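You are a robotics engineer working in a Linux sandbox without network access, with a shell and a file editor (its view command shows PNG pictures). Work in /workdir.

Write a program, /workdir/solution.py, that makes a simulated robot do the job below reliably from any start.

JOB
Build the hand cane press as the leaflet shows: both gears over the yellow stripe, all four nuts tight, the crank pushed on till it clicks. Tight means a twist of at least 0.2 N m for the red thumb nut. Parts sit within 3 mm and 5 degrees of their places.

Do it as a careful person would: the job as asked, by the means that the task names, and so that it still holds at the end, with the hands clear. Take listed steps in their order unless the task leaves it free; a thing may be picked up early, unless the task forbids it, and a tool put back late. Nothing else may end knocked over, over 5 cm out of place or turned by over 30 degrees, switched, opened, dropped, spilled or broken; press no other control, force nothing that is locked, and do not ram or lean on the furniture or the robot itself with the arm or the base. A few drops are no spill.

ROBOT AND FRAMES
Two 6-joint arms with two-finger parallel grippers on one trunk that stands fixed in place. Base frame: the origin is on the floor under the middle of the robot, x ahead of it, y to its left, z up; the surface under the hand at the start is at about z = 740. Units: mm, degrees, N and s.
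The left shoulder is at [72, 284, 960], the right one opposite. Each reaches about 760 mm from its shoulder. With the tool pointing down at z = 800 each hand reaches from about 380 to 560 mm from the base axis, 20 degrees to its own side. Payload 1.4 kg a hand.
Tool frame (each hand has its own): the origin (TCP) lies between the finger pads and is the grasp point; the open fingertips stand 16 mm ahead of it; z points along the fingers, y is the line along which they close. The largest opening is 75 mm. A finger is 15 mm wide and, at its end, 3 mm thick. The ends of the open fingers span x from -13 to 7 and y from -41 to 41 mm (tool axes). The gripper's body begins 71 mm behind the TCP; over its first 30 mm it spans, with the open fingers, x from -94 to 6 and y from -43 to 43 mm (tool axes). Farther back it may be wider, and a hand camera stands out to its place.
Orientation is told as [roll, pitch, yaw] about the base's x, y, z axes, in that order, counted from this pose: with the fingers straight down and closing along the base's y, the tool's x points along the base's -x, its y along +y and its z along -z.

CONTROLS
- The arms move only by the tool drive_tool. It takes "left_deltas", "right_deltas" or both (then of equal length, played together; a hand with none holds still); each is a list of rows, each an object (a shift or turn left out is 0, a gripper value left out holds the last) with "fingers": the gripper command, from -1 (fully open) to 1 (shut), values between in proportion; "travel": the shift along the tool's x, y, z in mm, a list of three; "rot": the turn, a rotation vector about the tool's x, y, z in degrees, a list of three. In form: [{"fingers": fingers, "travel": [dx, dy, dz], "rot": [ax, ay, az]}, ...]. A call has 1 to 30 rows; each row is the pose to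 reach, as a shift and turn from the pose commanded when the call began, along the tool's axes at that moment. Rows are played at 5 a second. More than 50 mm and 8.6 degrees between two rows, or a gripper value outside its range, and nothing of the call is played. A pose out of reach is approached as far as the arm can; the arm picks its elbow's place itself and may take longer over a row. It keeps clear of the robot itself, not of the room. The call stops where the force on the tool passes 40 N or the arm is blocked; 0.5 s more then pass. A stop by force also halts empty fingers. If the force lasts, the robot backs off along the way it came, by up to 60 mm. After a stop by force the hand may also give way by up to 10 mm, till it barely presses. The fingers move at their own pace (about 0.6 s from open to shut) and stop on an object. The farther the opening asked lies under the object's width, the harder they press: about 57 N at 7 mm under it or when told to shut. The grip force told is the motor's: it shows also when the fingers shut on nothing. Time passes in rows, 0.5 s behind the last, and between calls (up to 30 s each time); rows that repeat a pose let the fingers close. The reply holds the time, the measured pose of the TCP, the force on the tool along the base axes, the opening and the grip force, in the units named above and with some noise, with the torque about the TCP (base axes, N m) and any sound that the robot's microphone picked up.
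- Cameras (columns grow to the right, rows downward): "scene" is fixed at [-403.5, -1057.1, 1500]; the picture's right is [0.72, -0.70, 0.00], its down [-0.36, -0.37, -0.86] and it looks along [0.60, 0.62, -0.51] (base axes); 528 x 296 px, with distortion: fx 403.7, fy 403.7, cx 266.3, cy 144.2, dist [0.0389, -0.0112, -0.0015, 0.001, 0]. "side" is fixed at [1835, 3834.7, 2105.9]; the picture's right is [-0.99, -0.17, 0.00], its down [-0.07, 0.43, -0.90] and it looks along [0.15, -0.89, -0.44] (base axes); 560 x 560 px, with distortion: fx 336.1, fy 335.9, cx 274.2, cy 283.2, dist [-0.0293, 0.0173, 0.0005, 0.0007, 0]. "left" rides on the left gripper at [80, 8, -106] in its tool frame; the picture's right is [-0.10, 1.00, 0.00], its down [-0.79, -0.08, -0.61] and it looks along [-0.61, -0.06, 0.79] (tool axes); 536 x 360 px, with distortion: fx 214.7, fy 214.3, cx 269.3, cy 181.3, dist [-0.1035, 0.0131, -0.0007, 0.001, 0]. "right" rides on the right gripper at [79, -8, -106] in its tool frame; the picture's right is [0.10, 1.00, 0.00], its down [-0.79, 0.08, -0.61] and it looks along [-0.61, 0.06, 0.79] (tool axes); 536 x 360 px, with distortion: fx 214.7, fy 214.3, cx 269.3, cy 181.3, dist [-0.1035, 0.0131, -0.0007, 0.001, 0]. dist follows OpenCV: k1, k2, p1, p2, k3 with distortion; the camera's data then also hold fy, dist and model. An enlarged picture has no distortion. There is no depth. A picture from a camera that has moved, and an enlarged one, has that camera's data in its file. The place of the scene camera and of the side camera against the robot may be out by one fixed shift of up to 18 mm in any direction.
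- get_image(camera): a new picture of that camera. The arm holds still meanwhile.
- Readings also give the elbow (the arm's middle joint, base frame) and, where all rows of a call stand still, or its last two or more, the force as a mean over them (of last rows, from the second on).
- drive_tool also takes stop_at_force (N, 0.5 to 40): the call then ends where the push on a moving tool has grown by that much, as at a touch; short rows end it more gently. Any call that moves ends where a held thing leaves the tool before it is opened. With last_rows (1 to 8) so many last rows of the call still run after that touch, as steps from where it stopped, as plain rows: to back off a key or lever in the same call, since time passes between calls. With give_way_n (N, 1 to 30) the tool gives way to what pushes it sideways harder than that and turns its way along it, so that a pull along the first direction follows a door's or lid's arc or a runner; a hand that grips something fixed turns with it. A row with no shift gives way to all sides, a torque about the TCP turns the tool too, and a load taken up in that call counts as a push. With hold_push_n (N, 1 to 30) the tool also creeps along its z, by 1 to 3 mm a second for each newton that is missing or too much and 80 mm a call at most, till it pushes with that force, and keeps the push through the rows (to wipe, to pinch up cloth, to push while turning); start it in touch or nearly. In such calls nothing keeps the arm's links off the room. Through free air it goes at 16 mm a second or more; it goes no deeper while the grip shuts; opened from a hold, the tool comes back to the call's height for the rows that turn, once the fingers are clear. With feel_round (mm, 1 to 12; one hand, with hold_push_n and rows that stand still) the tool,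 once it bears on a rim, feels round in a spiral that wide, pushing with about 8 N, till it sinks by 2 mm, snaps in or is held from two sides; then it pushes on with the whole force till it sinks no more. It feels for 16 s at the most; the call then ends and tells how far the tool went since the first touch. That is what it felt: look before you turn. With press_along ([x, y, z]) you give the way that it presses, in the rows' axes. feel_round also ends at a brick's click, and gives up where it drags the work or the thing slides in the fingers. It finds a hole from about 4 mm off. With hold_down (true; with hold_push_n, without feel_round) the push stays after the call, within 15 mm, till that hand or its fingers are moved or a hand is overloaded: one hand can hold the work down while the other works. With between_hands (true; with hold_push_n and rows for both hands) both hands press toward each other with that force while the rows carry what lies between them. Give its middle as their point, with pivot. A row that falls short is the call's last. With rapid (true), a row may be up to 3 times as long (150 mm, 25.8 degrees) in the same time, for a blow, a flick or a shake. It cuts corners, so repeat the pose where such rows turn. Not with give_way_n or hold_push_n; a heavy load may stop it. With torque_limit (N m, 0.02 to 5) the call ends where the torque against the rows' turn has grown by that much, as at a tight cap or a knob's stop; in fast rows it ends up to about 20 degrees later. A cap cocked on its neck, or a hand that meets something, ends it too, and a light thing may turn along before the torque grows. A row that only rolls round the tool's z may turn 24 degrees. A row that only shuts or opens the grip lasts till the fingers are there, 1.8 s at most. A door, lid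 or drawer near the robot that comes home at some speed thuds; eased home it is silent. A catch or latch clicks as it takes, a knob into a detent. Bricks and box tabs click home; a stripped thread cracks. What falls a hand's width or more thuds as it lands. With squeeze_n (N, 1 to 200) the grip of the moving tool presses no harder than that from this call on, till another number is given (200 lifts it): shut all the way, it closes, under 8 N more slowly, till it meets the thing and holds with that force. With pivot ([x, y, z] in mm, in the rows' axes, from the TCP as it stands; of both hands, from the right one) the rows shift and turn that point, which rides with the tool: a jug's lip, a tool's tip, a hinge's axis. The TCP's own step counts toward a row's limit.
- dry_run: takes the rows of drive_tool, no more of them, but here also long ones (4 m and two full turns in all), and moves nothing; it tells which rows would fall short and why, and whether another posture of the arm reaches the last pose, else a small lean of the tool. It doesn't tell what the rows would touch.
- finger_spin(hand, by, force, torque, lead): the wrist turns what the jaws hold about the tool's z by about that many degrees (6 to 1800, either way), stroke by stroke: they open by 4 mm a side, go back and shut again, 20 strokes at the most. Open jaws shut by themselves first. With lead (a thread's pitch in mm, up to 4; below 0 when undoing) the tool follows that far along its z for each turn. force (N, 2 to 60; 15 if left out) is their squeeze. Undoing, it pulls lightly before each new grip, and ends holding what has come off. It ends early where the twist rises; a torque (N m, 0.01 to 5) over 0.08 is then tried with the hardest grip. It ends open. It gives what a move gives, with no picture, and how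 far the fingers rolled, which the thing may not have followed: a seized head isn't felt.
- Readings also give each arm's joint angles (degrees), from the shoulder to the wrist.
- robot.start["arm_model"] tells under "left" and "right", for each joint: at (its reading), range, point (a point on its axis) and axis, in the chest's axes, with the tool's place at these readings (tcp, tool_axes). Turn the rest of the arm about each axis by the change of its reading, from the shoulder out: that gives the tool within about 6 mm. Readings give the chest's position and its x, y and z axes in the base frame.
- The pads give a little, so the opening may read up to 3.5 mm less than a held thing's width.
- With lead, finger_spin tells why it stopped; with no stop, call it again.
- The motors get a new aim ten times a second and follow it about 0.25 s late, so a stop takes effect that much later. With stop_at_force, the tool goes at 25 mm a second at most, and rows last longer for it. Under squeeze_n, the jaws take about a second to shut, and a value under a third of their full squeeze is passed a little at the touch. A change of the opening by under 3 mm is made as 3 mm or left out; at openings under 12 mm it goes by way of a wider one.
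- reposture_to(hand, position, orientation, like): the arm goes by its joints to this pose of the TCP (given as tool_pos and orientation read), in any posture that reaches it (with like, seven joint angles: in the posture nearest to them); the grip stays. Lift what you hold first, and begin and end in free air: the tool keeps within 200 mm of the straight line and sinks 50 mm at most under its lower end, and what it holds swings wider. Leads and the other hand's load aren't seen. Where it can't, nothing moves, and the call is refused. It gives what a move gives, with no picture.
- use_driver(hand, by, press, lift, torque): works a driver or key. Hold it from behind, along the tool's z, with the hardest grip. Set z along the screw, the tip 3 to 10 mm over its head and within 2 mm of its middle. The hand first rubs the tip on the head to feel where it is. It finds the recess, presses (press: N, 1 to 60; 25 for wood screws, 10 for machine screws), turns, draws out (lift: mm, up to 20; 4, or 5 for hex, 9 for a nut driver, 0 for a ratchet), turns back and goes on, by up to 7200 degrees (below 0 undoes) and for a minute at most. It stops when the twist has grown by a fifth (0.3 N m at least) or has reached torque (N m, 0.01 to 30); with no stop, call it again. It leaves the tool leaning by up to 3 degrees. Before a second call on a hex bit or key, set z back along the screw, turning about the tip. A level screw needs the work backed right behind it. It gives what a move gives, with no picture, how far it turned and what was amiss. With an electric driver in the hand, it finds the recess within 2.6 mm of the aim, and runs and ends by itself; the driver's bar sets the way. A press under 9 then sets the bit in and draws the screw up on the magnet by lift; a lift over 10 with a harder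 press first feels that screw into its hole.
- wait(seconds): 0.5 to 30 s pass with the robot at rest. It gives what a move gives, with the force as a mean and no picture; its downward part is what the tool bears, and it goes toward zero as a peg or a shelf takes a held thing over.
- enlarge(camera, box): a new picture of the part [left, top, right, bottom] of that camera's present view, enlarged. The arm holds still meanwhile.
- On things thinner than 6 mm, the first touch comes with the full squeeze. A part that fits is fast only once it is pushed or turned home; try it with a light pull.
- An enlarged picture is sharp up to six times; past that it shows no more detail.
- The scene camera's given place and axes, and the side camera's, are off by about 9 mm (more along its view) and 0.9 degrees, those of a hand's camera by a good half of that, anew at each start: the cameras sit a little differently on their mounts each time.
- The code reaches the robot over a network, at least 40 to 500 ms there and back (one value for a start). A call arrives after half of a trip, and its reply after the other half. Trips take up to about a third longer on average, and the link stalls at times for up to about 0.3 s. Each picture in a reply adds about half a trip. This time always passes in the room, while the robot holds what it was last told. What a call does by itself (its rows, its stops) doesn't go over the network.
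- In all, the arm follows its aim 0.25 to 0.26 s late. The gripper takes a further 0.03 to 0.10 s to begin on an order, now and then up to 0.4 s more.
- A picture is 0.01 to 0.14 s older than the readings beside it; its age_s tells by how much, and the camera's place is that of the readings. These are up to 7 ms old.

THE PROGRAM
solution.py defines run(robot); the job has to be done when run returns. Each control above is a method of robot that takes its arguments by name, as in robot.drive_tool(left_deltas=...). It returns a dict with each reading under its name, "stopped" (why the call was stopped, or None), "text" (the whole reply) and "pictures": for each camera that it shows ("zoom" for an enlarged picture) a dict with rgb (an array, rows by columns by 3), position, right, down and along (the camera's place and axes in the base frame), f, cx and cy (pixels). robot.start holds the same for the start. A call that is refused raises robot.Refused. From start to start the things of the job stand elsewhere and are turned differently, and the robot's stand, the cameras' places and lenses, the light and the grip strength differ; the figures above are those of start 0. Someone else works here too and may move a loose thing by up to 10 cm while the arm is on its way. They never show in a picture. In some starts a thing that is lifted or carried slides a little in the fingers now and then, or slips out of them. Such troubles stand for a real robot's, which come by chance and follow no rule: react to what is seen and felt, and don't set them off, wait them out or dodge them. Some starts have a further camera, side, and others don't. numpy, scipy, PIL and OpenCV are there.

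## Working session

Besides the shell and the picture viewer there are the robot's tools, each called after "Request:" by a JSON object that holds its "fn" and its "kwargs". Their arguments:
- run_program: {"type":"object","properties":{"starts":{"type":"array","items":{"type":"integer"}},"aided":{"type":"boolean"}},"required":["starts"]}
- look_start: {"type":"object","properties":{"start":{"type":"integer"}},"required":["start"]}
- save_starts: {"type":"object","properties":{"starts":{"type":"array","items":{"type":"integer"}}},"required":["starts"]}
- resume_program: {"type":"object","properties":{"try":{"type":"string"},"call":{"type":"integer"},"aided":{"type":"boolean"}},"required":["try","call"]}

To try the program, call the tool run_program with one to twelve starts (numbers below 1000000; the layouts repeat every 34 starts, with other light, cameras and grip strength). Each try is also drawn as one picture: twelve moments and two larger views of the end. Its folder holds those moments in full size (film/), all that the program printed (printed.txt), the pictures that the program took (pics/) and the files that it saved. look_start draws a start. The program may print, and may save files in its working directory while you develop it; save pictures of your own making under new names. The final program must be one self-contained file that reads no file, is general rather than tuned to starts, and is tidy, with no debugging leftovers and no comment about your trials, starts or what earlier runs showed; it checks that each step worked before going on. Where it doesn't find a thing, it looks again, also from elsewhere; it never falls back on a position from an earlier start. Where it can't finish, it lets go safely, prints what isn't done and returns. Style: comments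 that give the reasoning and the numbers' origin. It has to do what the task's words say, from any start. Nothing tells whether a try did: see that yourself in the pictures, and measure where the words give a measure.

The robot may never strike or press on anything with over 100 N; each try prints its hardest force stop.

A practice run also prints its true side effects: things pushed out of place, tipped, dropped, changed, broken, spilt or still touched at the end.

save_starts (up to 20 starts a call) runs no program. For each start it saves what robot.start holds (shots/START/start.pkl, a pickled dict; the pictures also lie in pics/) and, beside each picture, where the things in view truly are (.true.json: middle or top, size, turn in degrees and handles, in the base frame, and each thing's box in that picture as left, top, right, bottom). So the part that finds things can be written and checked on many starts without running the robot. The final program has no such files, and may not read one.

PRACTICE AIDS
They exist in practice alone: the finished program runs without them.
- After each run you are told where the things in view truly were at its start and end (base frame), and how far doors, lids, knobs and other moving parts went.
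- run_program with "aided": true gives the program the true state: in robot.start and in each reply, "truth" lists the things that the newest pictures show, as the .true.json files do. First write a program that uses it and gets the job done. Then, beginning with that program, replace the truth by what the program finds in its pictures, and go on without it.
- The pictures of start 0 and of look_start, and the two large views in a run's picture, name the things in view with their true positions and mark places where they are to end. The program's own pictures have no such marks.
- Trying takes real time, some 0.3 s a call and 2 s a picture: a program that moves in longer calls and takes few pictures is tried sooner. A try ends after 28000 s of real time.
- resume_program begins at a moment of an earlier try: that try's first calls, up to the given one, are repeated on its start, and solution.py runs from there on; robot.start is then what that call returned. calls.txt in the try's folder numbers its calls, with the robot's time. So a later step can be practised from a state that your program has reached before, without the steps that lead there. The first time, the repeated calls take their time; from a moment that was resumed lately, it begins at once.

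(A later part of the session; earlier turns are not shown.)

```bash
cd /workdir && cat src/95_job*
```

```text
# ----------------------------------------------------------------------------
# Building the press
# ----------------------------------------------------------------------------
PITCH = 1.25         # of the studs' thread (M8)
LOOSE_NUT = 8.5      # a nut slips down to this height above its seat before the thread begins
TIGHT = 0.45         # N m: the 0.2 that is asked, up to 0.2 that the wrist's friction adds to the reading, and a margin
# Where to try again after a snag, in mm: along the camera's line of sight, which it judges worst; across it;
# and at the part's rim, by swinging it between the pads and by twisting it about its way.
PECKS = ((0, 0, 0, 0), (2, 0, 0, 0), (-2, 0, 0, 0), (0, 1.5, 0, 0), (0, -1.5, 0, 0), (0, 0, 3, 0), (0, 0, -3, 0), (4, 0, 0, 0),
         (-4, 0, 0, 0), (0, 0, 0, 2.5), (0, 0, 0, -2.5), (2, 3, 0, 0), (-2, -3, 0, 0), (-2, 3, 0, 0), (2, -3, 0, 0))


class Builder(Handler):
    def __init__(self, robot):
        super().__init__(robot)
        self.steps, self.frame_moved, self.doubts = leaflet(), False, []

    def end_costs(self, kind, press=None):
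        """For each side, what each grip on a kind of part costs for fitting it in any of its open places."""
        places = [place for step in self.steps for place in step if place.kind is kind and place.part is None]
        return {side: np.min([self.world.place_costs(side, place, self.world.press if press is None else press)[0]
                              for place in places], axis=0) for side in self.hands}

    def fetch(self, places):
        """Gets a part into a hand, in a grip that suits one of the places.

        Returns the hand, that place and how far above it the hand must let go.
        """
        world, kind = self.world, places[0].kind
        plans = {side: np.array([world.place_costs(side, place, world.press) for place in places]) for side in self.hands}
        ends = {side: plan[:, 0].min(0) for side, plan in plans.items()}
        if min(cost.min() for cost in ends.values()) == np.inf:
            raise Unfinished(f'neither hand can reach the place of the {kind.name}')
        for _ in range(10):
            loose = [p for p in world.parts if p.kind is kind and not p.fitted]
            if not loose:
                if not self.note_parts(self.tour()) and not self.note_parts(self.tour(25, 260)):
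                    break
                continue
            later = {side: ends[side].min(1) + kind.grip_costs for side in ends}
            direct = {(p, side): (world.pick_costs(side, p, later[side])[0].min(1) + later[side]).min() for p in loose for side in ends}
            part, side = min(direct, key=direct.get)
            # A second grip after a stop on the way is better than one poor grip.
            if direct[part, side] > 15 and any(self.move(p, ends, worth=direct[part, side] - 2) for p in loose):
                continue
            if direct[part, side] < np.inf:
                grip = self.take(part, side, ends[side])
                if grip:
                    costs, drops = plans[side][:, :, grip[0], grip[1]].T
                    return self.hands[side], places[costs.argmin()], drops[costs.argmin()]
            elif not any(self.unblock(p, self.end_costs) for p in loose):
                world.parts.remove(part)      # it may have been mistaken
                self.search(part.middle)
        raise Unfinished(f'no {kind.name} could be taken up')

    def sight(self, hand, press, mm=5):
        """Where the frame is seen from here, which is all that counts. It is expected within so many mm."""
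        picture = hand.look(apply(press, FRAME.corners), 5)
        if hand.part:
            picture.screens.append((hand.part.kind.shape, hand.tool @ hand.held, 1.5))
        T, score, edges = self.fit_frame(picture, press, mm, (14, 9, 6, 4, 3))
        if edges.count < (150 if score < self.FRAME_MET else 50):
            return press      # the hand or its load hides too much of it
        if score < self.FRAME_MET:
            turned = np.array([press @ turn('z', a) for a in range(-24, 25, 4)])
            for start in guesses(picture, FRAME, 'green', turned, 0.5, 3, 0.04):
                other, rival, _ = self.fit_frame(picture, self.fit_frame(picture, start, 20, (24, 16, 10))[0], 5, (9, 6, 4, 3))
                if rival > score + 0.04:
                    T, score = other, rival
        # Up to about 13 mm and 3 degrees, the arm's own errors explain a difference.
        moved = gap(self.world.press, T)
        moved = max(norm(moved[:2]) / 13, abs(moved[5]) / 3)
        self.frame_moved |= score < 0.42 or moved > 1
        if score < 0.42 or moved > 2:
            raise Mishap('the frame is not where it was')
        return T

    def line_up(self, hand, place, T, press):
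        """Brings the held part to pose T (press axes) by sight. Returns the frame as seen."""
        for _ in range(4):
            press = self.sight(hand, press, 2.5)
            if not self.check_hold(hand, press) and hand.opening < 4:
                raise Mishap('the fingers are empty')
            self.check_way(hand, place)
            tool = press @ T @ inv(hand.held)
            step = gap(hand.tool, tool)
            near = norm(step[:3]) < 5 and norm(step[3:]) < 2.5
            if not near and not hand.glide(tool, 10):
                raise Mishap('the hand ran into something')
            hand.settle(tool, 1.2, 1 + 2 * near)
            if near:
                break
        return press

    def advance(self, hand, start, end):
        """Takes the held part from one pose to another, in stages so short that a snag does no harm."""
        way = unit(end[:3, 3] - start[:3, 3])
        for T in line(start, end, 11, 6):
            if not hand.glide(T @ inv(hand.held), 4):
                return False
            for force in (2, 4, None):
                if gap(hand.tool @ hand.held, T)[:3] @ way < 3.5:
                    break
                if force is None:
                    return False
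                hand.rattle(T @ inv(hand.held), force * way)
        return hand.part.kind not in (NUT, CRANK) or self.caught(hand, way)

    def caught(self, hand, way):
        """Whether a nut has come over its stud, or the crank over its shaft: it then can't be swayed aside."""
        hand.rattle(hand.tool, 3 * way)
        tool, stands = hand.tool, []
        for y in (8, -8, 0):
            hand.rattle(tool @ shift(y=y), np.zeros(3), (1.5, -1.5, 1, -1, 0))
            stands.append(apply(inv(tool), hand.tool[:3, 3])[1])
        return np.ptp(stands) < 10

    def check_way(self, hand, place):
        """How far above its place the part must be let go, as it lies in the fingers now."""
        cost, drop = self.world.place_costs(hand.side, place, self.world.press, hand)
        if cost == np.inf:
            raise Mishap(f'the {place.kind.name} has slid too far in the fingers')
        return drop.item()

    def insert(self, hand, place, drop):
        """Brings the held part along its way. Returns the frame as last seen."""
        world, kind = self.world, place.kind
        self.check_way(hand, place)
        if not self.travel(hand, joints(hand.side, world.press @ place.way[0] @ inv(hand.held))):
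            raise Mishap('the arm was stopped on its way')
        press = self.sight(hand, world.press)
        self.check_hold(hand, press)
        drop = max(drop, self.check_way(hand, place))
        # A nut slips 6 mm on to its stud before the thread begins; the crank's catch is some way down its socket.
        short = {NUT: shift(z=LOOSE_NUT - 1), CRANK: shift(x=9), STRAINER: shift(z=2)}.get(kind, shift(z=drop))
        corners = [*place.way, short @ place.pose]
        for k, (here, there) in enumerate(zip(corners, corners[1:])):
            hand.retreat.append(press @ here @ inv(hand.held))
            if k < min(place.stations):
                hand.glide(press @ there @ inv(hand.held), 8)
                continue
            way, tool = unit(there[:3, 3] - here[:3, 3]), inv(press) @ hand.tool
            across = unit(np.cross(way, apply(tool, hand.mount[:3, 3]) - here[:3, 3]))
            for peck in PECKS:
                aside = np.r_[np.dot(peck[:2], [np.cross(way, across), across]),
                              np.degrees(np.dot(peck[2:], [tool[:3, 1], way])) / max(kind.shape.radius, 30)]
                press = self.line_up(hand, place, nudge(here, aside), press)
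                if self.advance(hand, press @ nudge(here, aside), press @ nudge(there, aside)):
                    break
                if kind in BLOCKS and gap(press @ place.pose, hand.tool @ hand.held)[2] < place.drop + 3:
                    break      # it is well between the posts; the hand has come down on them
                hand.glide(press @ here @ inv(hand.held), 8)
            else:
                raise Mishap(f'the {kind.name} would not go in')
        return press

    def bed(self, hand, place, press):
        """Presses the held part down lightly and rocks it sideways, so that it finds the bottom of its seat."""
        tool, swing = press @ place.pose @ inv(hand.held), 6 if place.kind is PAN else 4      # the pan may ride on a rail
        hand.weight, hand.push = 0.0, -3 * UP
        rocks = [nudge(tool, np.r_[swing * k * press[:3, 1], 0, 0, 0]) for k in (0, 1, 1, -1, -1, 0.5, -0.5, 0)]
        hand.play([q + k * SHAKE for q, k in zip(joints(hand.side, np.array(rocks)), FADING)])

    def push_on(self, hand, place, press):
        """Pushes the crank along the shaft, harder each time, till it clicks."""
        tool = press @ shift(x=3) @ place.pose @ inv(hand.held)
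        for force in range(6, 39, 4):
            hand.rattle(tool, -force * press[:3, 0], (0, 1.5, -1.5, 1.5, -1.5, 0))
            if hand.clicked:
                return hand.rattle(tool, -force * press[:3, 0], (0, 1, -1, 0))      # to be sure that it is quite home
        raise Mishap('the crank did not click')

    def put_in(self, places):
        """Fetches a part, puts it in one of the places and leaves it there. Returns the hand and that place."""
        hand, place, drop = self.fetch(places)
        part, kind, hand.clicked = hand.part, place.kind, False
        press = self.insert(hand, place, drop)
        if kind is CRANK:
            self.push_on(hand, place, press)
        elif kind in BLOCKS:      # pushed outward, they leave the rollers 2 mm of room at each end instead of none
            hand.rattle(hand.tool, 1.5 * np.sign(place.pose[0, 3]) * press[:3, 0])
        elif kind is STRAINER:      # no seat centres it, so it is let go just above the pan's floor
            hand.settle(press @ shift(z=2) @ place.pose @ inv(hand.held), 0.8)
        elif kind is not NUT:
            self.bed(hand, place, press)
        self.let_go(hand, 3)
        part.fitted, part.pose, place.part = True, place.pose, part
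        if kind is CRANK:
            hand.retreat = [hand.tool @ shift(z=-50)]
        else:
            hand.retreat = [T for T in hand.retreat if T[2, 3] > hand.tool[2, 3] + 20] + [lifted(hand.tool, 20)]
        hand.back_out()
        return hand, place

    def undo(self, place, T=None):
        """Counts a place as empty again. Its part is loose at T (press axes), or lost."""
        part, place.part = place.part, None
        if T is None:
            self.world.parts.remove(part)
        else:
            part.fitted, part.pose = False, self.world.press @ T
        return part

    def check_place(self, hand, place):
        """Looks whether a part sits in its place, from other sides too if it is hidden or seems not to."""
        world, kind, astray = self.world, place.kind, []
        middle = apply(world.press @ place.pose, kind.shape.middle)
        front = np.degrees(np.arctan2(world.press[1, 1], world.press[0, 1]))
        for view in (None, (45, 45), (0, 35), (75, 50)):
            q = view and self.viewpoint(hand, middle, 230, front - view[0] * hand.side, view[1], 0, 22)
            if view and (q is None or not self.travel(hand, q, WIDEST)):
                continue
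            press = self.sight(hand, world.press)
            picture, screens = hand.look(apply(press @ place.pose, kind.shape.probes), 15), world.screens(place.part, press)
            score, share, T = best_fit(picture, kind, [press @ place.pose], springs(2.5, 2.5), 4, screens)
            if score < FAIR_FIT:      # it may hang higher up
                score, share, T = best_fit(picture, kind, [press @ shift(z=z) @ place.pose for z in (5, 10, 16)], springs(3, 5), 4, screens)
            if score > FAIR_FIT and share > 0.25:
                off = gap(place.pose, inv(press) @ T)
                if norm(off[:3]) < 2.8 and norm(off[3:]) < 4.5:
                    return
                astray.append(inv(press) @ T)
        if len(astray) > 1 and norm(astray[0][:3, 3] - astray[-1][:3, 3]) < 3:
            self.undo(place, astray[-1])
            raise Mishap(f'the {kind.name} sits askew')
        # If it doesn't lie beside the press either, it can only be in there.
        part = self.undo(place)
        if self.search(world.press[:3, 3]):
            raise Mishap(f'the {kind.name} has fallen out')
        world.parts.append(part)
        place.part = part
        self.doubts.append(kind.name)

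    # -- nuts --------------------------------------------------------------------
    def nut_height(self, hand, place, press, heights):
        """How far a nut is seen above its seat, near one of these heights; None if it doesn't show on its stud."""
        starts = [press @ shift(z=z) @ place.pose for z in heights]
        picture = hand.look(np.vstack([apply(T, NUT.shape.probes) for T in starts]), 10)
        score, _, T = best_fit(picture, NUT, starts, springs((0.8, 0.8, 4), 2), 4)
        return gap(place.pose, inv(press) @ T)[2] if score > FAIR_FIT else None

    def tighten(self, hand, path, stud):
        """Turns a seated nut slowly with a hard grip, then by small steps; False if it still turns on."""
        hand.grip(0, 45)
        if hand.play(path, torque_limit=0.3):
            return False
        # The wrist yields about 6 degrees for each N m. Only at rest is the reading sure.
        for lead in np.arange(3, 6, 0.25):
            hand.play([joints(hand.side, stud @ turn('z', -lead) @ inv(stud) @ hand.tool)] * 3)
            if hand.reading('ft_torque')[2] > TIGHT:
                return True
        return False

    def screw_down(self, place):
        """Runs a nut down stroke by stroke, with the hand and tilt that give the longest stroke, and tightens it."""
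        world = self.world
        options = [(world.strokes(side, place, grip), side, grip, tilt) for side in self.hands for tilt in range(-40, 41, 5)
                   for grip, _, _ in [next(pinches((0, 0, 3), Y_AXIS, -UP, 26, [tilt], [9]))]]
        spans, side, grip, _ = max(options, key=lambda option: min(option[0].max(), 200) - abs(option[3]))
        hand, span = self.hands[side], min(spans.max(), 200)
        if span < 30:
            raise Unfinished('neither hand can turn a nut')
        first = 5 * (spans.argmax() + (spans.max() - span) // 10)
        seen = [world.press] * 2      # the frame as it shows from the two ends of the stroke

        def aims(start, end, pace, z):
            """From one share of the stroke to another, at so many degrees a row and z above the seat."""
            shares = np.linspace(start, end, int(abs(end - start) * span / pace) + 2)
            return list(joints(side, np.array([nudge(seen[0], s * gap(*seen)) @ shift(z=max(z, -2)) @ place.pose
                                               @ turn('z', -first - s * span) for s in shares]) @ grip))

        if not self.travel(hand, aims(1, 1, 20, 35)[0], 42):
            raise Mishap('the arm was stopped on its way')
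        seen[:] = [self.sight(hand, world.press)] * 2
        hand.play(hand.led(aims(1, 0, 8, 35)))
        seen[0] = self.sight(hand, seen[0])
        height = self.nut_height(hand, place, seen[0], (LOOSE_NUT, 4.5, 1)) or LOOSE_NUT
        turns, blocked = 0.0, 0      # the turns made; how many strokes in a row the twist has ended
        hand.glide(forward(side, aims(0, 0, 20, height)[0]), 8)
        try:
            for n in range(int(14 * 360 / span)):      # it takes 7 turns
                if n % 4 == 0 or height < 2.5 or blocked:
                    seen[0] = self.sight(hand, seen[0], 2.5)
                    height = self.nut_height(hand, place, seen[0], [height]) or height
                    hand.play(aims(0, 0, 20, height))
                # The height may be seen up to 4 mm too great, so a second stop counts for more.
                seated = blocked and height < 3 * min(blocked, 2)
                near = blocked or turns > 5.8 or height < 1.2 + PITCH * span / 360
                # A light grip would slip before it strained the thread.
                hand.grip(0, 18)
                if not 22.5 < hand.opening < 28:
                    hand.grip(42)
                    if self.nut_height(hand, place, seen[0], (LOOSE_NUT, 4.5, 1)) is None:
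                        self.undo(place)
                    self.frame_moved = True
                    raise Mishap('the fingers missed the nut on its stud')
                hand.push = -2 * UP * (n < 2)      # till the thread has caught
                path = aims(0, 1, 5 if near else 14, height)
                if seated and self.tighten(hand, aims(0, min(0.5, 50 / span), 1.7, height), seen[0] @ place.pose):
                    return
                free = seated or hand.play(path, torque_limit=0.15 if near else 0.3, rapid=not near)
                turned = np.argmin(norm(np.array(path) - hand.q)) / (len(path) - 1)
                turns, blocked = turns + turned * span / 360, 0 if free else blocked + 1
                height, hand.push = height - PITCH * turned * span / 360, np.zeros(3)
                if n < 2 or seated:
                    hand.relax()
                hand.grip(42)
                if n == 0 and free:
                    seen[1] = self.sight(hand, seen[1], 2.5)
                back = aims(turned, 0, 20, height)
                hand.play(back + back[-1:], rapid=True)
            raise Mishap('a nut does not get tight')
        finally:
            hand.relax()
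            hand.grip(42)
            hand.glide(shift(z=30) @ hand.tool, 10)

    # -- the whole job -------------------------------------------------------------
    def fit_one(self, places):
        """Fits one more part of a step, or finishes the one that is in its place already."""
        begun = [(self.hands[-1], place) for place in places if place.part and not place.done]
        hand, place = begun[0] if begun else self.put_in([place for place in places if not place.part])
        if place.kind is NUT:
            self.screw_down(place)
        elif place.kind is not CRANK:      # its click has told that
            self.check_place(hand, place)
        place.done = True

    def attempt(self, step, *arguments):
        """Does a step; after a mishap, gets the hands clear and empty and tries again."""
        for n in range(7):
            try:
                self.empty_hands()
                if self.frame_moved or n == 3:
                    self.review_frame()
                    self.frame_moved = False
                    self.draw_near(self.end_costs, 45)
                return step(*arguments)
            except (Mishap, self.robot.Refused) as mishap:
                trouble = str(mishap)
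        raise Unfinished(trouble)

    def left_to_do(self):
        return [step[0].kind.name for step in self.steps for _ in range(step[0].kind.count - sum(place.done for place in step))]

    def build(self):
        self.get_bearings()
        self.survey()
        self.attempt(self.draw_near, self.end_costs)
        for step in self.steps:
            for _ in range(step[0].kind.count):
                self.attempt(self.fit_one, step)

    def stand_clear(self):
        """Leaves the hands empty and drawn in, high above the table."""
        for _ in range(2):
            with contextlib.suppress(Mishap, Unfinished, self.robot.Refused):
                self.empty_hands()
        for hand in self.hands.values():
            with contextlib.suppress(Mishap, self.robot.Refused):
                self.arch(hand, folded(hand.side, 20))


def run(robot):
    builder = Builder(robot)
    try:
        builder.build()
    except (Unfinished, Mishap, robot.Refused) as trouble:
        print(f'Stopped, as {trouble}. Not done: {", ".join(builder.left_to_do())}.')
    builder.stand_clear()
    if builder.doubts:
        print(f'Put in, but not clearly seen in place: {", ".join(builder.doubts)}.')
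```

```bash
cd /workdir && cat src/00_head.py src/10_geom.py src/60_hand.py src/70_kinds.py; cat tools/ed.py tools/build.sh
```

```text
import contextlib
import itertools

import cv2
import numpy as np
from scipy.optimize import least_squares
from scipy.spatial import ConvexHull
from scipy.spatial.transform import Rotation

cv2.setNumThreads(1)

# ----------------------------------------------------------------------------
# Rigid motions: 4 x 4 matrices, in mm and degrees
# ----------------------------------------------------------------------------
UP = np.array([0.0, 0.0, 1.0])


def pose(place=(0, 0, 0), axes=None):
    T = np.eye(4)
    T[:3, 3] = place
    if axes is not None:
        T[:3, :3] = axes
    return T


def rot(axis, degrees):
    """Turn matrix about 'x', 'y' or 'z'; an array of angles gives a stack of them."""
    a = np.radians(degrees)
    k = 'xyz'.index(axis)
    i, j = (k + 1) % 3, (k + 2) % 3
    R = np.zeros(np.shape(a) + (3, 3))
    R[..., k, k] = 1
    R[..., i, i] = R[..., j, j] = np.cos(a)
    R[..., j, i] = np.sin(a)
    R[..., i, j] = -np.sin(a)
    return R


def turn(axis, degrees):
    T = np.tile(np.eye(4), np.shape(degrees) + (1, 1))
    T[..., :3, :3] = rot(axis, degrees)
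    return T


def shift(x=0.0, y=0.0, z=0.0):
    return pose((x, y, z))


def from_rotvec(w):
    return cv2.Rodrigues(np.radians(np.asarray(w, float)))[0]


def rotvec(R):
    return Rotation.from_matrix(R).as_rotvec(degrees=True)


def inv(T):
    R = T[:3, :3].T
    return pose(-R @ T[:3, 3], R)


def apply(T, points):
    return np.asarray(points) @ T[:3, :3].T + T[:3, 3]


def norm(v):
    return np.sqrt(np.einsum('...i,...i', v, v))


def unit(v):
    return v / np.maximum(norm(v), 1e-9)[..., None]


def nudge(T, step):
    """T shifted by step[:3] and turned about its own origin by step[3:], both in outer axes."""
    return pose(T[:3, 3] + step[:3], from_rotvec(step[3:]) @ T[:3, :3])


def gap(A, B):
    """The step that nudges A on to B."""
    return np.r_[B[:3, 3] - A[:3, 3], rotvec(B[:3, :3] @ A[:3, :3].T)]


def line(A, B, mm, degrees):
    """Poses from after A up to B, at most mm and degrees apart."""
    step = gap(A, B)
    n = int(max(1, np.ceil(norm(step[:3]) / mm), np.ceil(norm(step[3:]) / degrees)))
    return [nudge(A, step * k / n) for k in range(1, n + 1)]


def angle(a, b):
    return np.degrees(np.arccos(np.clip(np.sum(unit(a) * unit(b), axis=-1), -1, 1)))


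def least_turn(a, b):
    """The smallest turn that takes direction a to direction b."""
    return from_rotvec(unit(np.cross(a, b)) * angle(a, b))


# ----------------------------------------------------------------------------
# One arm with its gripper and camera. All poses here are true ones, as far as
# they are known; the motors' readings differ from them by self.error(q).
# ----------------------------------------------------------------------------
WIDEST = 75.0
# How far each joint's aim has to lead before friction lets it move, in degrees (from the readings).
DEADBAND = np.array([0.3, 0.8, 0.65, 0.6, 0.55, 0.55])
# Shaking the aim to and fro, less each row, leaves the joints in the middle of their dead bands.
# The signs make the joints' effects on the tool partly cancel.
SHAKE = DEADBAND * (1, 1, -1, -1, 1, 1)
FADING = (2.5, -2.2, 1.9, -1.6, 1.3, -1.0, 0.7, 0.0)
GIVE = np.degrees(1 / np.array([80, 80, 80, 10, 10, 10.0]))      # degrees that a joint yields for each N m
FINGER_SHAPES = [Shape([p * (1, s, 1) for p in finger_pieces(0)], pitch=30) for s in (1, -1)]
BODY_SHAPE = Shape([box((-94, 8), (-45, 45), (-101, -65))], pitch=30)


class Mishap(Exception):
    """A try has gone wrong, but another may work."""


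class Hand:
    def __init__(self, robot, name):
        self.robot, self.name, self.side, self.reply = robot, name, SIDES[name], robot.start
        self.optics = robot.start['pictures'][name]
        self.told_mount = inv(self.read_pose()) @ camera_pose(self.optics)
        self.mount = self.told_mount        # the camera in tool axes
        self.gains = np.ones(3)             # the camera's colour correction
        self.offsets = np.zeros(6)          # true joint angles less read ones
        self.bias = np.zeros(6)             # what the aims must lead by at rest, beyond the load's share
        self.weight = 0.0                   # of the load, in N
        self.push = np.zeros(3)             # the force that the load is to press with, in N
        self.command = self.read_pose()
        self.read_q = joints(self.side, self.command)
        self.stopped, self.clicked = None, False
        self.mate = None                    # the other hand
        self.part, self.held = None, None   # what it carries, and that part's pose in tool axes
        self.width = 0.0                    # the opening when it took that part
        self.slipped_at = None              # where it was when a part last slipped
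        self.retreat = []                   # tool poses that lead out of the press, the last one first

    # -- state ---------------------------------------------------------------
    def reading(self, key):
        return np.array(self.reply[f'{self.name}_{key}'], float)

    def read_pose(self):
        axes = Rotation.from_euler('xyz', self.reading('orientation'), degrees=True).as_matrix()
        return pose(self.reading('tool_pos'), axes @ TOOL_DOWN)

    def error(self, q):
        return self.offsets + sag(q)

    def slack(self, tools):
        """Degrees to the nearest joint limit at each tool pose. The elbow swings fast near full reach: it counts a third."""
        q = joints(self.side, tools)
        q -= self.error(q)
        return np.minimum((q - LOWEST) / (1, 1, 3, 1, 1, 1), HIGHEST - q).min(-1)

    @property
    def q(self):
        return self.read_q + self.error(self.read_q)

    def droop(self, q):
        """How far the motors' aim has to lie beyond posture q to bear the load and to push there.

        The joints are soft, so this pushes straight where an aim beyond the work would bend the wrist.
        """
        force = self.weight * UP + self.push
        if not force.any():
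            return self.bias
        point = 14 * UP if self.part is None else self.held[:3, 3]      # the fingertips, or the load's middle
        return self.bias + GIVE * np.degrees(levers(self.side, q, point) @ force / 1000)

    @property
    def tool(self):
        return forward(self.side, self.q)

    @property
    def opening(self):
        return float(self.reading('opening'))

    def note(self, reply, command):
        self.reply, self.command = reply, command
        self.read_q = joints(self.side, self.read_pose())

    def take(self, reply, command):
        self.note(reply, command)
        self.clicked |= any(sound in reply['text'].partition('heard:')[2] for sound in ('click', 'snap'))
        self.stopped = reply['stopped'] or 'out of reach' in reply['text']
        if self.stopped:      # that moves the commands of both arms, by amounts that the reply doesn't tell
            self.mate.reply = reply
            self.mate.resync()
            self.resync()

    # -- motion --------------------------------------------------------------
    def aim_for(self, q):
        """What the motors are told for a true posture."""
        return np.clip(q - self.error(q) + self.droop(q), LOWEST + (-20, -20, -4, 0.5, 0.5, 0.5), HIGHEST + (20, 5, 5, -0.5, -0.5, -0.5))

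    def rows(self, aims, opening=None):
        """drive_tool rows for a list of joint aims, and the command that they end at."""
        poses = forward(self.side, np.array([self.aim_for(q) for q in aims]))
        rows = [{'travel': D[:3, 3].tolist(), 'rot': rotvec(D[:3, :3]).tolist()} for D in inv(self.command) @ poses]
        if opening is not None:
            for row in rows:
                row['fingers'] = float(np.clip(1 - 2 * opening / WIDEST, -1, 1))
        return rows, poses[-1]

    def spaced(self, aims, rapid=False):
        """The aims with more put in between where a row would be too long for drive_tool."""
        last, longer = joints(self.side, self.command), 3 if rapid else 1
        last, out = last + self.error(last) - self.droop(last), []
        for q in aims:
            for n in itertools.count(1):
                steps = np.linspace(last, q, n + 1)
                T = forward(self.side, np.array([self.aim_for(s) for s in steps]))
                if norm(np.diff(T[:, :3, 3], axis=0)).max() < 46 * longer and max(
                        norm(rotvec(a[:3, :3].T @ b[:3, :3])) for a, b in zip(T, T[1:])) < 7.9 * longer:
                    break
            out += list(steps[1:])
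            last = q
        return out

    def play(self, aims, opening=None, **options):
        """Plays joint aims, one a row. False if the robot stopped on the way."""
        aims = self.spaced(aims, options.get('rapid'))
        for i in range(0, len(aims), 30):
            rows, command = self.rows(aims[i:i + 30], opening)
            self.take(self.robot.drive_tool(**{self.name + '_deltas': rows}, **options), command)
            if self.part and (self.opening < self.width - 2.5 or 'left the tool' in str(self.stopped)):
                self.slipped_at, self.width = self.tool[:3, 3], self.opening
                raise Mishap(f'the {self.part.kind.name} slipped')
            if self.stopped:
                return False
        return True

    def led(self, path):
        """Aims for a path of joint angles: each joint that has to move is led by its dead band."""
        aims, stuck = [], self.q
        for q in path:
            moves = np.abs(q - stuck) > 0.12
            aims.append(q + DEADBAND * np.sign(q - stuck) * moves)
            stuck = np.where(moves, q, stuck)
        return aims

    def straight(self, start, end, mm=25, degrees=5):
        return joints(self.side, np.array(line(start, end, mm, degrees)))

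    def glide(self, T, mm=25, opening=None, **options):
        return self.play(self.led(self.straight(self.tool, T, mm)), opening, **options)

    def back_out(self):
        """Leaves the press the way it came. False if it is held back."""
        corners, self.retreat, self.push = [self.tool] + self.retreat[::-1], [], np.zeros(3)
        if len(corners) > 1:
            self.play(self.led(np.vstack([self.straight(a, b, 8) for a, b in zip(corners, corners[1:])])))
        return norm(gap(self.tool, corners[-1])[:3]) < 18

    def settle(self, T, within=1.0, tries=3, fading=FADING):
        """Brings the tool to rest at T by the readings, as near as friction allows. Returns the distance left."""
        q = joints(self.side, T)
        for _ in range(tries):
            if norm(gap(self.tool, T)[:3]) < within or not self.play([q + k * SHAKE for k in fading]):
                break
            self.bias = np.clip(self.bias + 0.45 * (q - self.q), -1.8, 1.8)
        return norm(gap(self.tool, T)[:3])

    def rattle(self, T, push, shakes=(1.5, -1.5, 1.5, -1.5, 0)):
        """Aims at T, pushes (N) and shakes: the joints don't stick, and what it holds finds a hole 2 mm off."""
        self.push = push
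        self.play([joints(self.side, T) + k * SHAKE for k in shakes])
        self.push = np.zeros(3)

    def relax(self):
        """Aims where the arm stands, so that it no longer pushes or carries anything."""
        self.push, self.weight = np.zeros(3), 0.0
        self.play([self.q] * 2)

    @staticmethod
    def squared(held, planned):
        """A part's pose in the hand once the pads have centred it and turned it square to them."""
        R = least_turn(held[:3, :3] @ planned[1, :3], Y_AXIS) @ held[:3, :3]
        pinched = inv(planned)[:3, 3]
        return pose(apply(held, pinched) * (1, 0, 1) - R @ pinched, R)

    def touches(self, shape, held):
        """Whether both pads would bear on a part that lay so in the hand."""
        pads = [box((-12, -6, 0, 6), [side * self.opening / 2], (-6, 0, 5, 10, 15)) for side in (1, -1)]
        return all(shape.distance(apply(inv(held), pad)).min() < 2.5 for pad in pads)

    def grip(self, opening, squeeze=200):
        """Moves the fingers alone; such a row lasts till they are there. A squeeze of 200 N is no limit."""
        row = {'fingers': float(np.clip(1 - 2 * opening / WIDEST, -1, 1))}
        self.take(self.robot.drive_tool(**{self.name + '_deltas': [row]}, squeeze_n=squeeze), self.command)

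    def resync(self):
        """Gives the arm an absolute aim where it stands, so that the command is known again."""
        T = self.read_pose()
        angles = Rotation.from_matrix(T[:3, :3] @ TOOL_DOWN).as_euler('xyz', degrees=True)
        self.note(self.reply, T)
        with contextlib.suppress(self.robot.Refused):
            self.note(self.robot.reposture_to(hand=self.name, position=T[:3, 3].tolist(), orientation=angles.tolist(),
                                              like=self.reading('joint angles').tolist()), T)

    # -- sight ---------------------------------------------------------------
    def screens(self, tool, grown=1.0):
        half = self.opening / 2
        return [(FINGER_SHAPES[0], tool @ shift(y=half), grown), (FINGER_SHAPES[1], tool @ shift(y=-half), grown),
                (BODY_SHAPE, tool, 3.0)]

    def look(self, points=None, margin=15):
        """An enlarged picture round the points with so many mm to spare, or of the whole view."""
        size = np.array(self.optics['rgb'].shape[1::-1])
        low, high = np.zeros(2), size
        if points is not None:
            X = apply(inv(self.tool @ self.mount), np.atleast_2d(points))
            depth = np.maximum(X[:, 2:], 40)
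            x = np.clip(np.vstack([(X[:, :2] + s * margin) / depth for s in (-1, 1)]), -1.5, 1.5)
            r2, (k1, k2) = np.sum(x * x, axis=1, keepdims=True), self.optics['dist'][:2]
            u = x * (1 + k1 * r2 + k2 * r2 ** 2) * self.optics['f'] + (self.optics['cx'], self.optics['cy'])
            low, high = np.clip(u.min(0), 0, size), np.clip(u.max(0), 0, size)
            half = np.maximum((high - low) / 2, (45, 30))      # six times enlarged is the most that is sharp
            middle = np.clip((low + high) / 2, half, size - half)
            low, high = middle - half, middle + half
        data = self.robot.enlarge(camera=self.name, box=[int(round(v)) for v in (*low, *high)])['pictures']['zoom']
        # The picture's own camera pose is fresher than the last reply's readings.
        self.read_q = joints(self.side, camera_pose(data) @ inv(self.told_mount))
        tool = self.tool
        return Picture(data, tool @ self.mount, self.screens(tool), self.gains)

    def find_mount(self):
        """Learns where the camera truly sits on the hand from where it sees the fingers."""
        fingers = Shape(mirrored(finger_pieces(self.opening), 'y'))
        tool = self.tool
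        picture = self.look(apply(tool, fingers.corners[fingers.corners[:, 2] > -50]), 8)
        picture.screens = [(BODY_SHAPE, tool, 3.0)]
        # The mounts are off by some 5 mm and half a degree.
        T, score, _ = fit(picture, fingers, tool, springs(4, 0.5), (24, 16, 10, 6, 4), 'dark', most=600)
        self.mount = inv(T) @ picture.camera
        return score


def drive_both(hands, aims, openings=(None, None), **options):
    """Plays a list of aims for each hand together; the shorter list waits at its end."""
    aims = [hand.spaced(a) for hand, a in zip(hands, aims)]
    count = max(len(a) for a in aims)
    aims = [a + a[-1:] * (count - len(a)) for a in aims]
    for i in range(0, count, 30):
        calls = [hand.rows(a[i:i + 30], o) for hand, a, o in zip(hands, aims, openings)]
        reply = hands[0].robot.drive_tool(**{h.name + '_deltas': rows for h, (rows, _) in zip(hands, calls)}, **options)
        hands[0].note(reply, calls[0][1])
        hands[1].take(reply, calls[1][1])
        if hands[1].stopped:
            return False
    return True


# ----------------------------------------------------------------------------
# The kinds of part: how they look, how they may lie, and how to hold them
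# ----------------------------------------------------------------------------
X_AXIS, Y_AXIS = np.eye(3)[:2]
HALF_TURN = [np.eye(4), turn('z', 180)]
ANY_SIDE_UP = HALF_TURN + [turn('x', 180), turn('y', 180)]


def all_round(axis):
    return [turn(axis, a) for a in range(0, 360, 15)]


class Kind:
    """weight: in N. sure: a likeness that only a true fit reaches. twins: the turns that leave the part as it was.
    ups: its directions that point up when it rests flat."""

    def __init__(self, name, count, weight, shape, colour, sure, twins, ups, leans=True):
        self.name, self.count, self.weight, self.shape, self.colour = name, count, weight, shape, colour
        self.sure, self.twins, self.leans = sure, np.array(twins), leans
        self.rests = [least_turn(np.array(up) + 1e-6, UP) for up in ups]
        self.flat = self.distinct([rot('z', a) @ R for R in self.rests for a in range(0, 360, 6)], 4)
        self.tilted = None

    def distinct(self, turns, degrees):
        """Thins out a list of turns, so that no two, twins counted, lie closer than so many degrees."""
        kept = turns[0][None]
        for R in turns[1:]:
            traces = (R @ self.twins[:, :3, :3]).reshape(-1, 9) @ kept.reshape(-1, 9).T
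            if traces.max() < 1 + 2 * np.cos(np.radians(degrees + 7.5 * (len(self.twins) > 4))):
                kept = np.concatenate([kept, R[None]])
        return kept

    def any_way(self):
        """Turns that cover all the ways in which it might lean."""
        if self.tilted is None:
            slim = self.shape.radius > 45      # a long part leans by little, but its heading matters more
            leans = [rot('x', a) @ rot('y', b) for a in (-16, 0, 16) for b in (-8, 0, 8)]
            turns = ([R @ lean for R in self.flat for lean in leans] if slim else
                     list(Rotation.random(3000, random_state=0).as_matrix()))
            self.tilted = self.distinct(turns, 6 if slim else 15)
        return self.tilted

    def lowest(self, R):
        """The height of its lowest point above its origin, for a turn or a stack of them."""
        return (R[..., 2, :] @ self.shape.corners.T).min(-1)


PAN = Kind('pan', 1, 0.6, pan_shape(), 'grey', 0.73, HALF_TURN, [UP, Y_AXIS])
STRAINER = Kind('strainer', 1, 0.5, strainer_shape(), 'grey', 0.74, HALF_TURN, [UP], False)
BRASS = Kind('brass block', 2, 1.7, block_shape(13.8, 1, 0), 'brass', 0.68, HALF_TURN, [UP, -UP, X_AXIS, Y_AXIS])
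WHITE = Kind('white block', 2, 0.5, block_shape(26.8, 1, 1), 'white', 0.69, ANY_SIDE_UP, [UP, X_AXIS, Y_AXIS])
BLACK = Kind('black block', 2, 0.3, block_shape(12.8, 0, 1), 'dark', 0.72, HALF_TURN, [UP, -UP, X_AXIS, Y_AXIS])
SHORT = Kind('short roller', 1, 5.0, roller_shape(78), 'grey or dark', 0.6, all_round('x'), [UP], False)
LONG = Kind('long roller', 1, 5.3, roller_shape(103), 'grey or dark', 0.6, all_round('x'), [UP], False)
BRIDGE = Kind('bridge', 2, 0.7, bridge_shape(), 'grey', 0.74, ANY_SIDE_UP, [UP, X_AXIS], False)
NUT = Kind('nut', 4, 0.2, nut_shape(), 'red', 0.72, all_round('z'), [UP, -UP, X_AXIS])
FEED = Kind('feed plate', 1, 0.3, feed_shape(), 'yellow', 0.62, HALF_TURN, [UP, -UP, Y_AXIS])
CRANK = Kind('crank', 1, 1.0, crank_shape(), 'green or red', 0.58, [np.eye(4)], [X_AXIS, Y_AXIS, -Y_AXIS])
# How many to look for, the plainest to see first. Both rollers are sought as short ones and told apart later.
SOUGHT = {kind: kind.count + (kind is SHORT) for kind in (FEED, CRANK, NUT, BRASS, SHORT, PAN, STRAINER, WHITE, BRIDGE, BLACK)}
ROLLERS, BLOCKS, PLATES = (SHORT, LONG), (BRASS, WHITE, BLACK), (PAN, STRAINER, BRIDGE, FEED)
FRAME = frame_shape()


def path(p): return '/workdir/'+p if '/' in p else '/workdir/src/'+p
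def sub(p,a,b):
    p=path(p); s=open(p).read(); assert a in s,(p,a); open(p,'w').write(s.replace(a,b))
def between(p,a,b,new):
    p=path(p); s=open(p).read(); i=s.index(a); j=s.index(b,i) if b else len(s); open(p,'w').write(s[:i]+new+s[j:])
#!/bin/bash
# usage: build.sh UPTO extra.py
cd /workdir; : > solution.py
for f in src/*.py; do n=$(basename $f); [[ ${n:0:2} > $1 ]] || cat $f >> solution.py; done
shift; for f in "$@"; do cat $f >> solution.py; done
python3 -m py_compile solution.py
```

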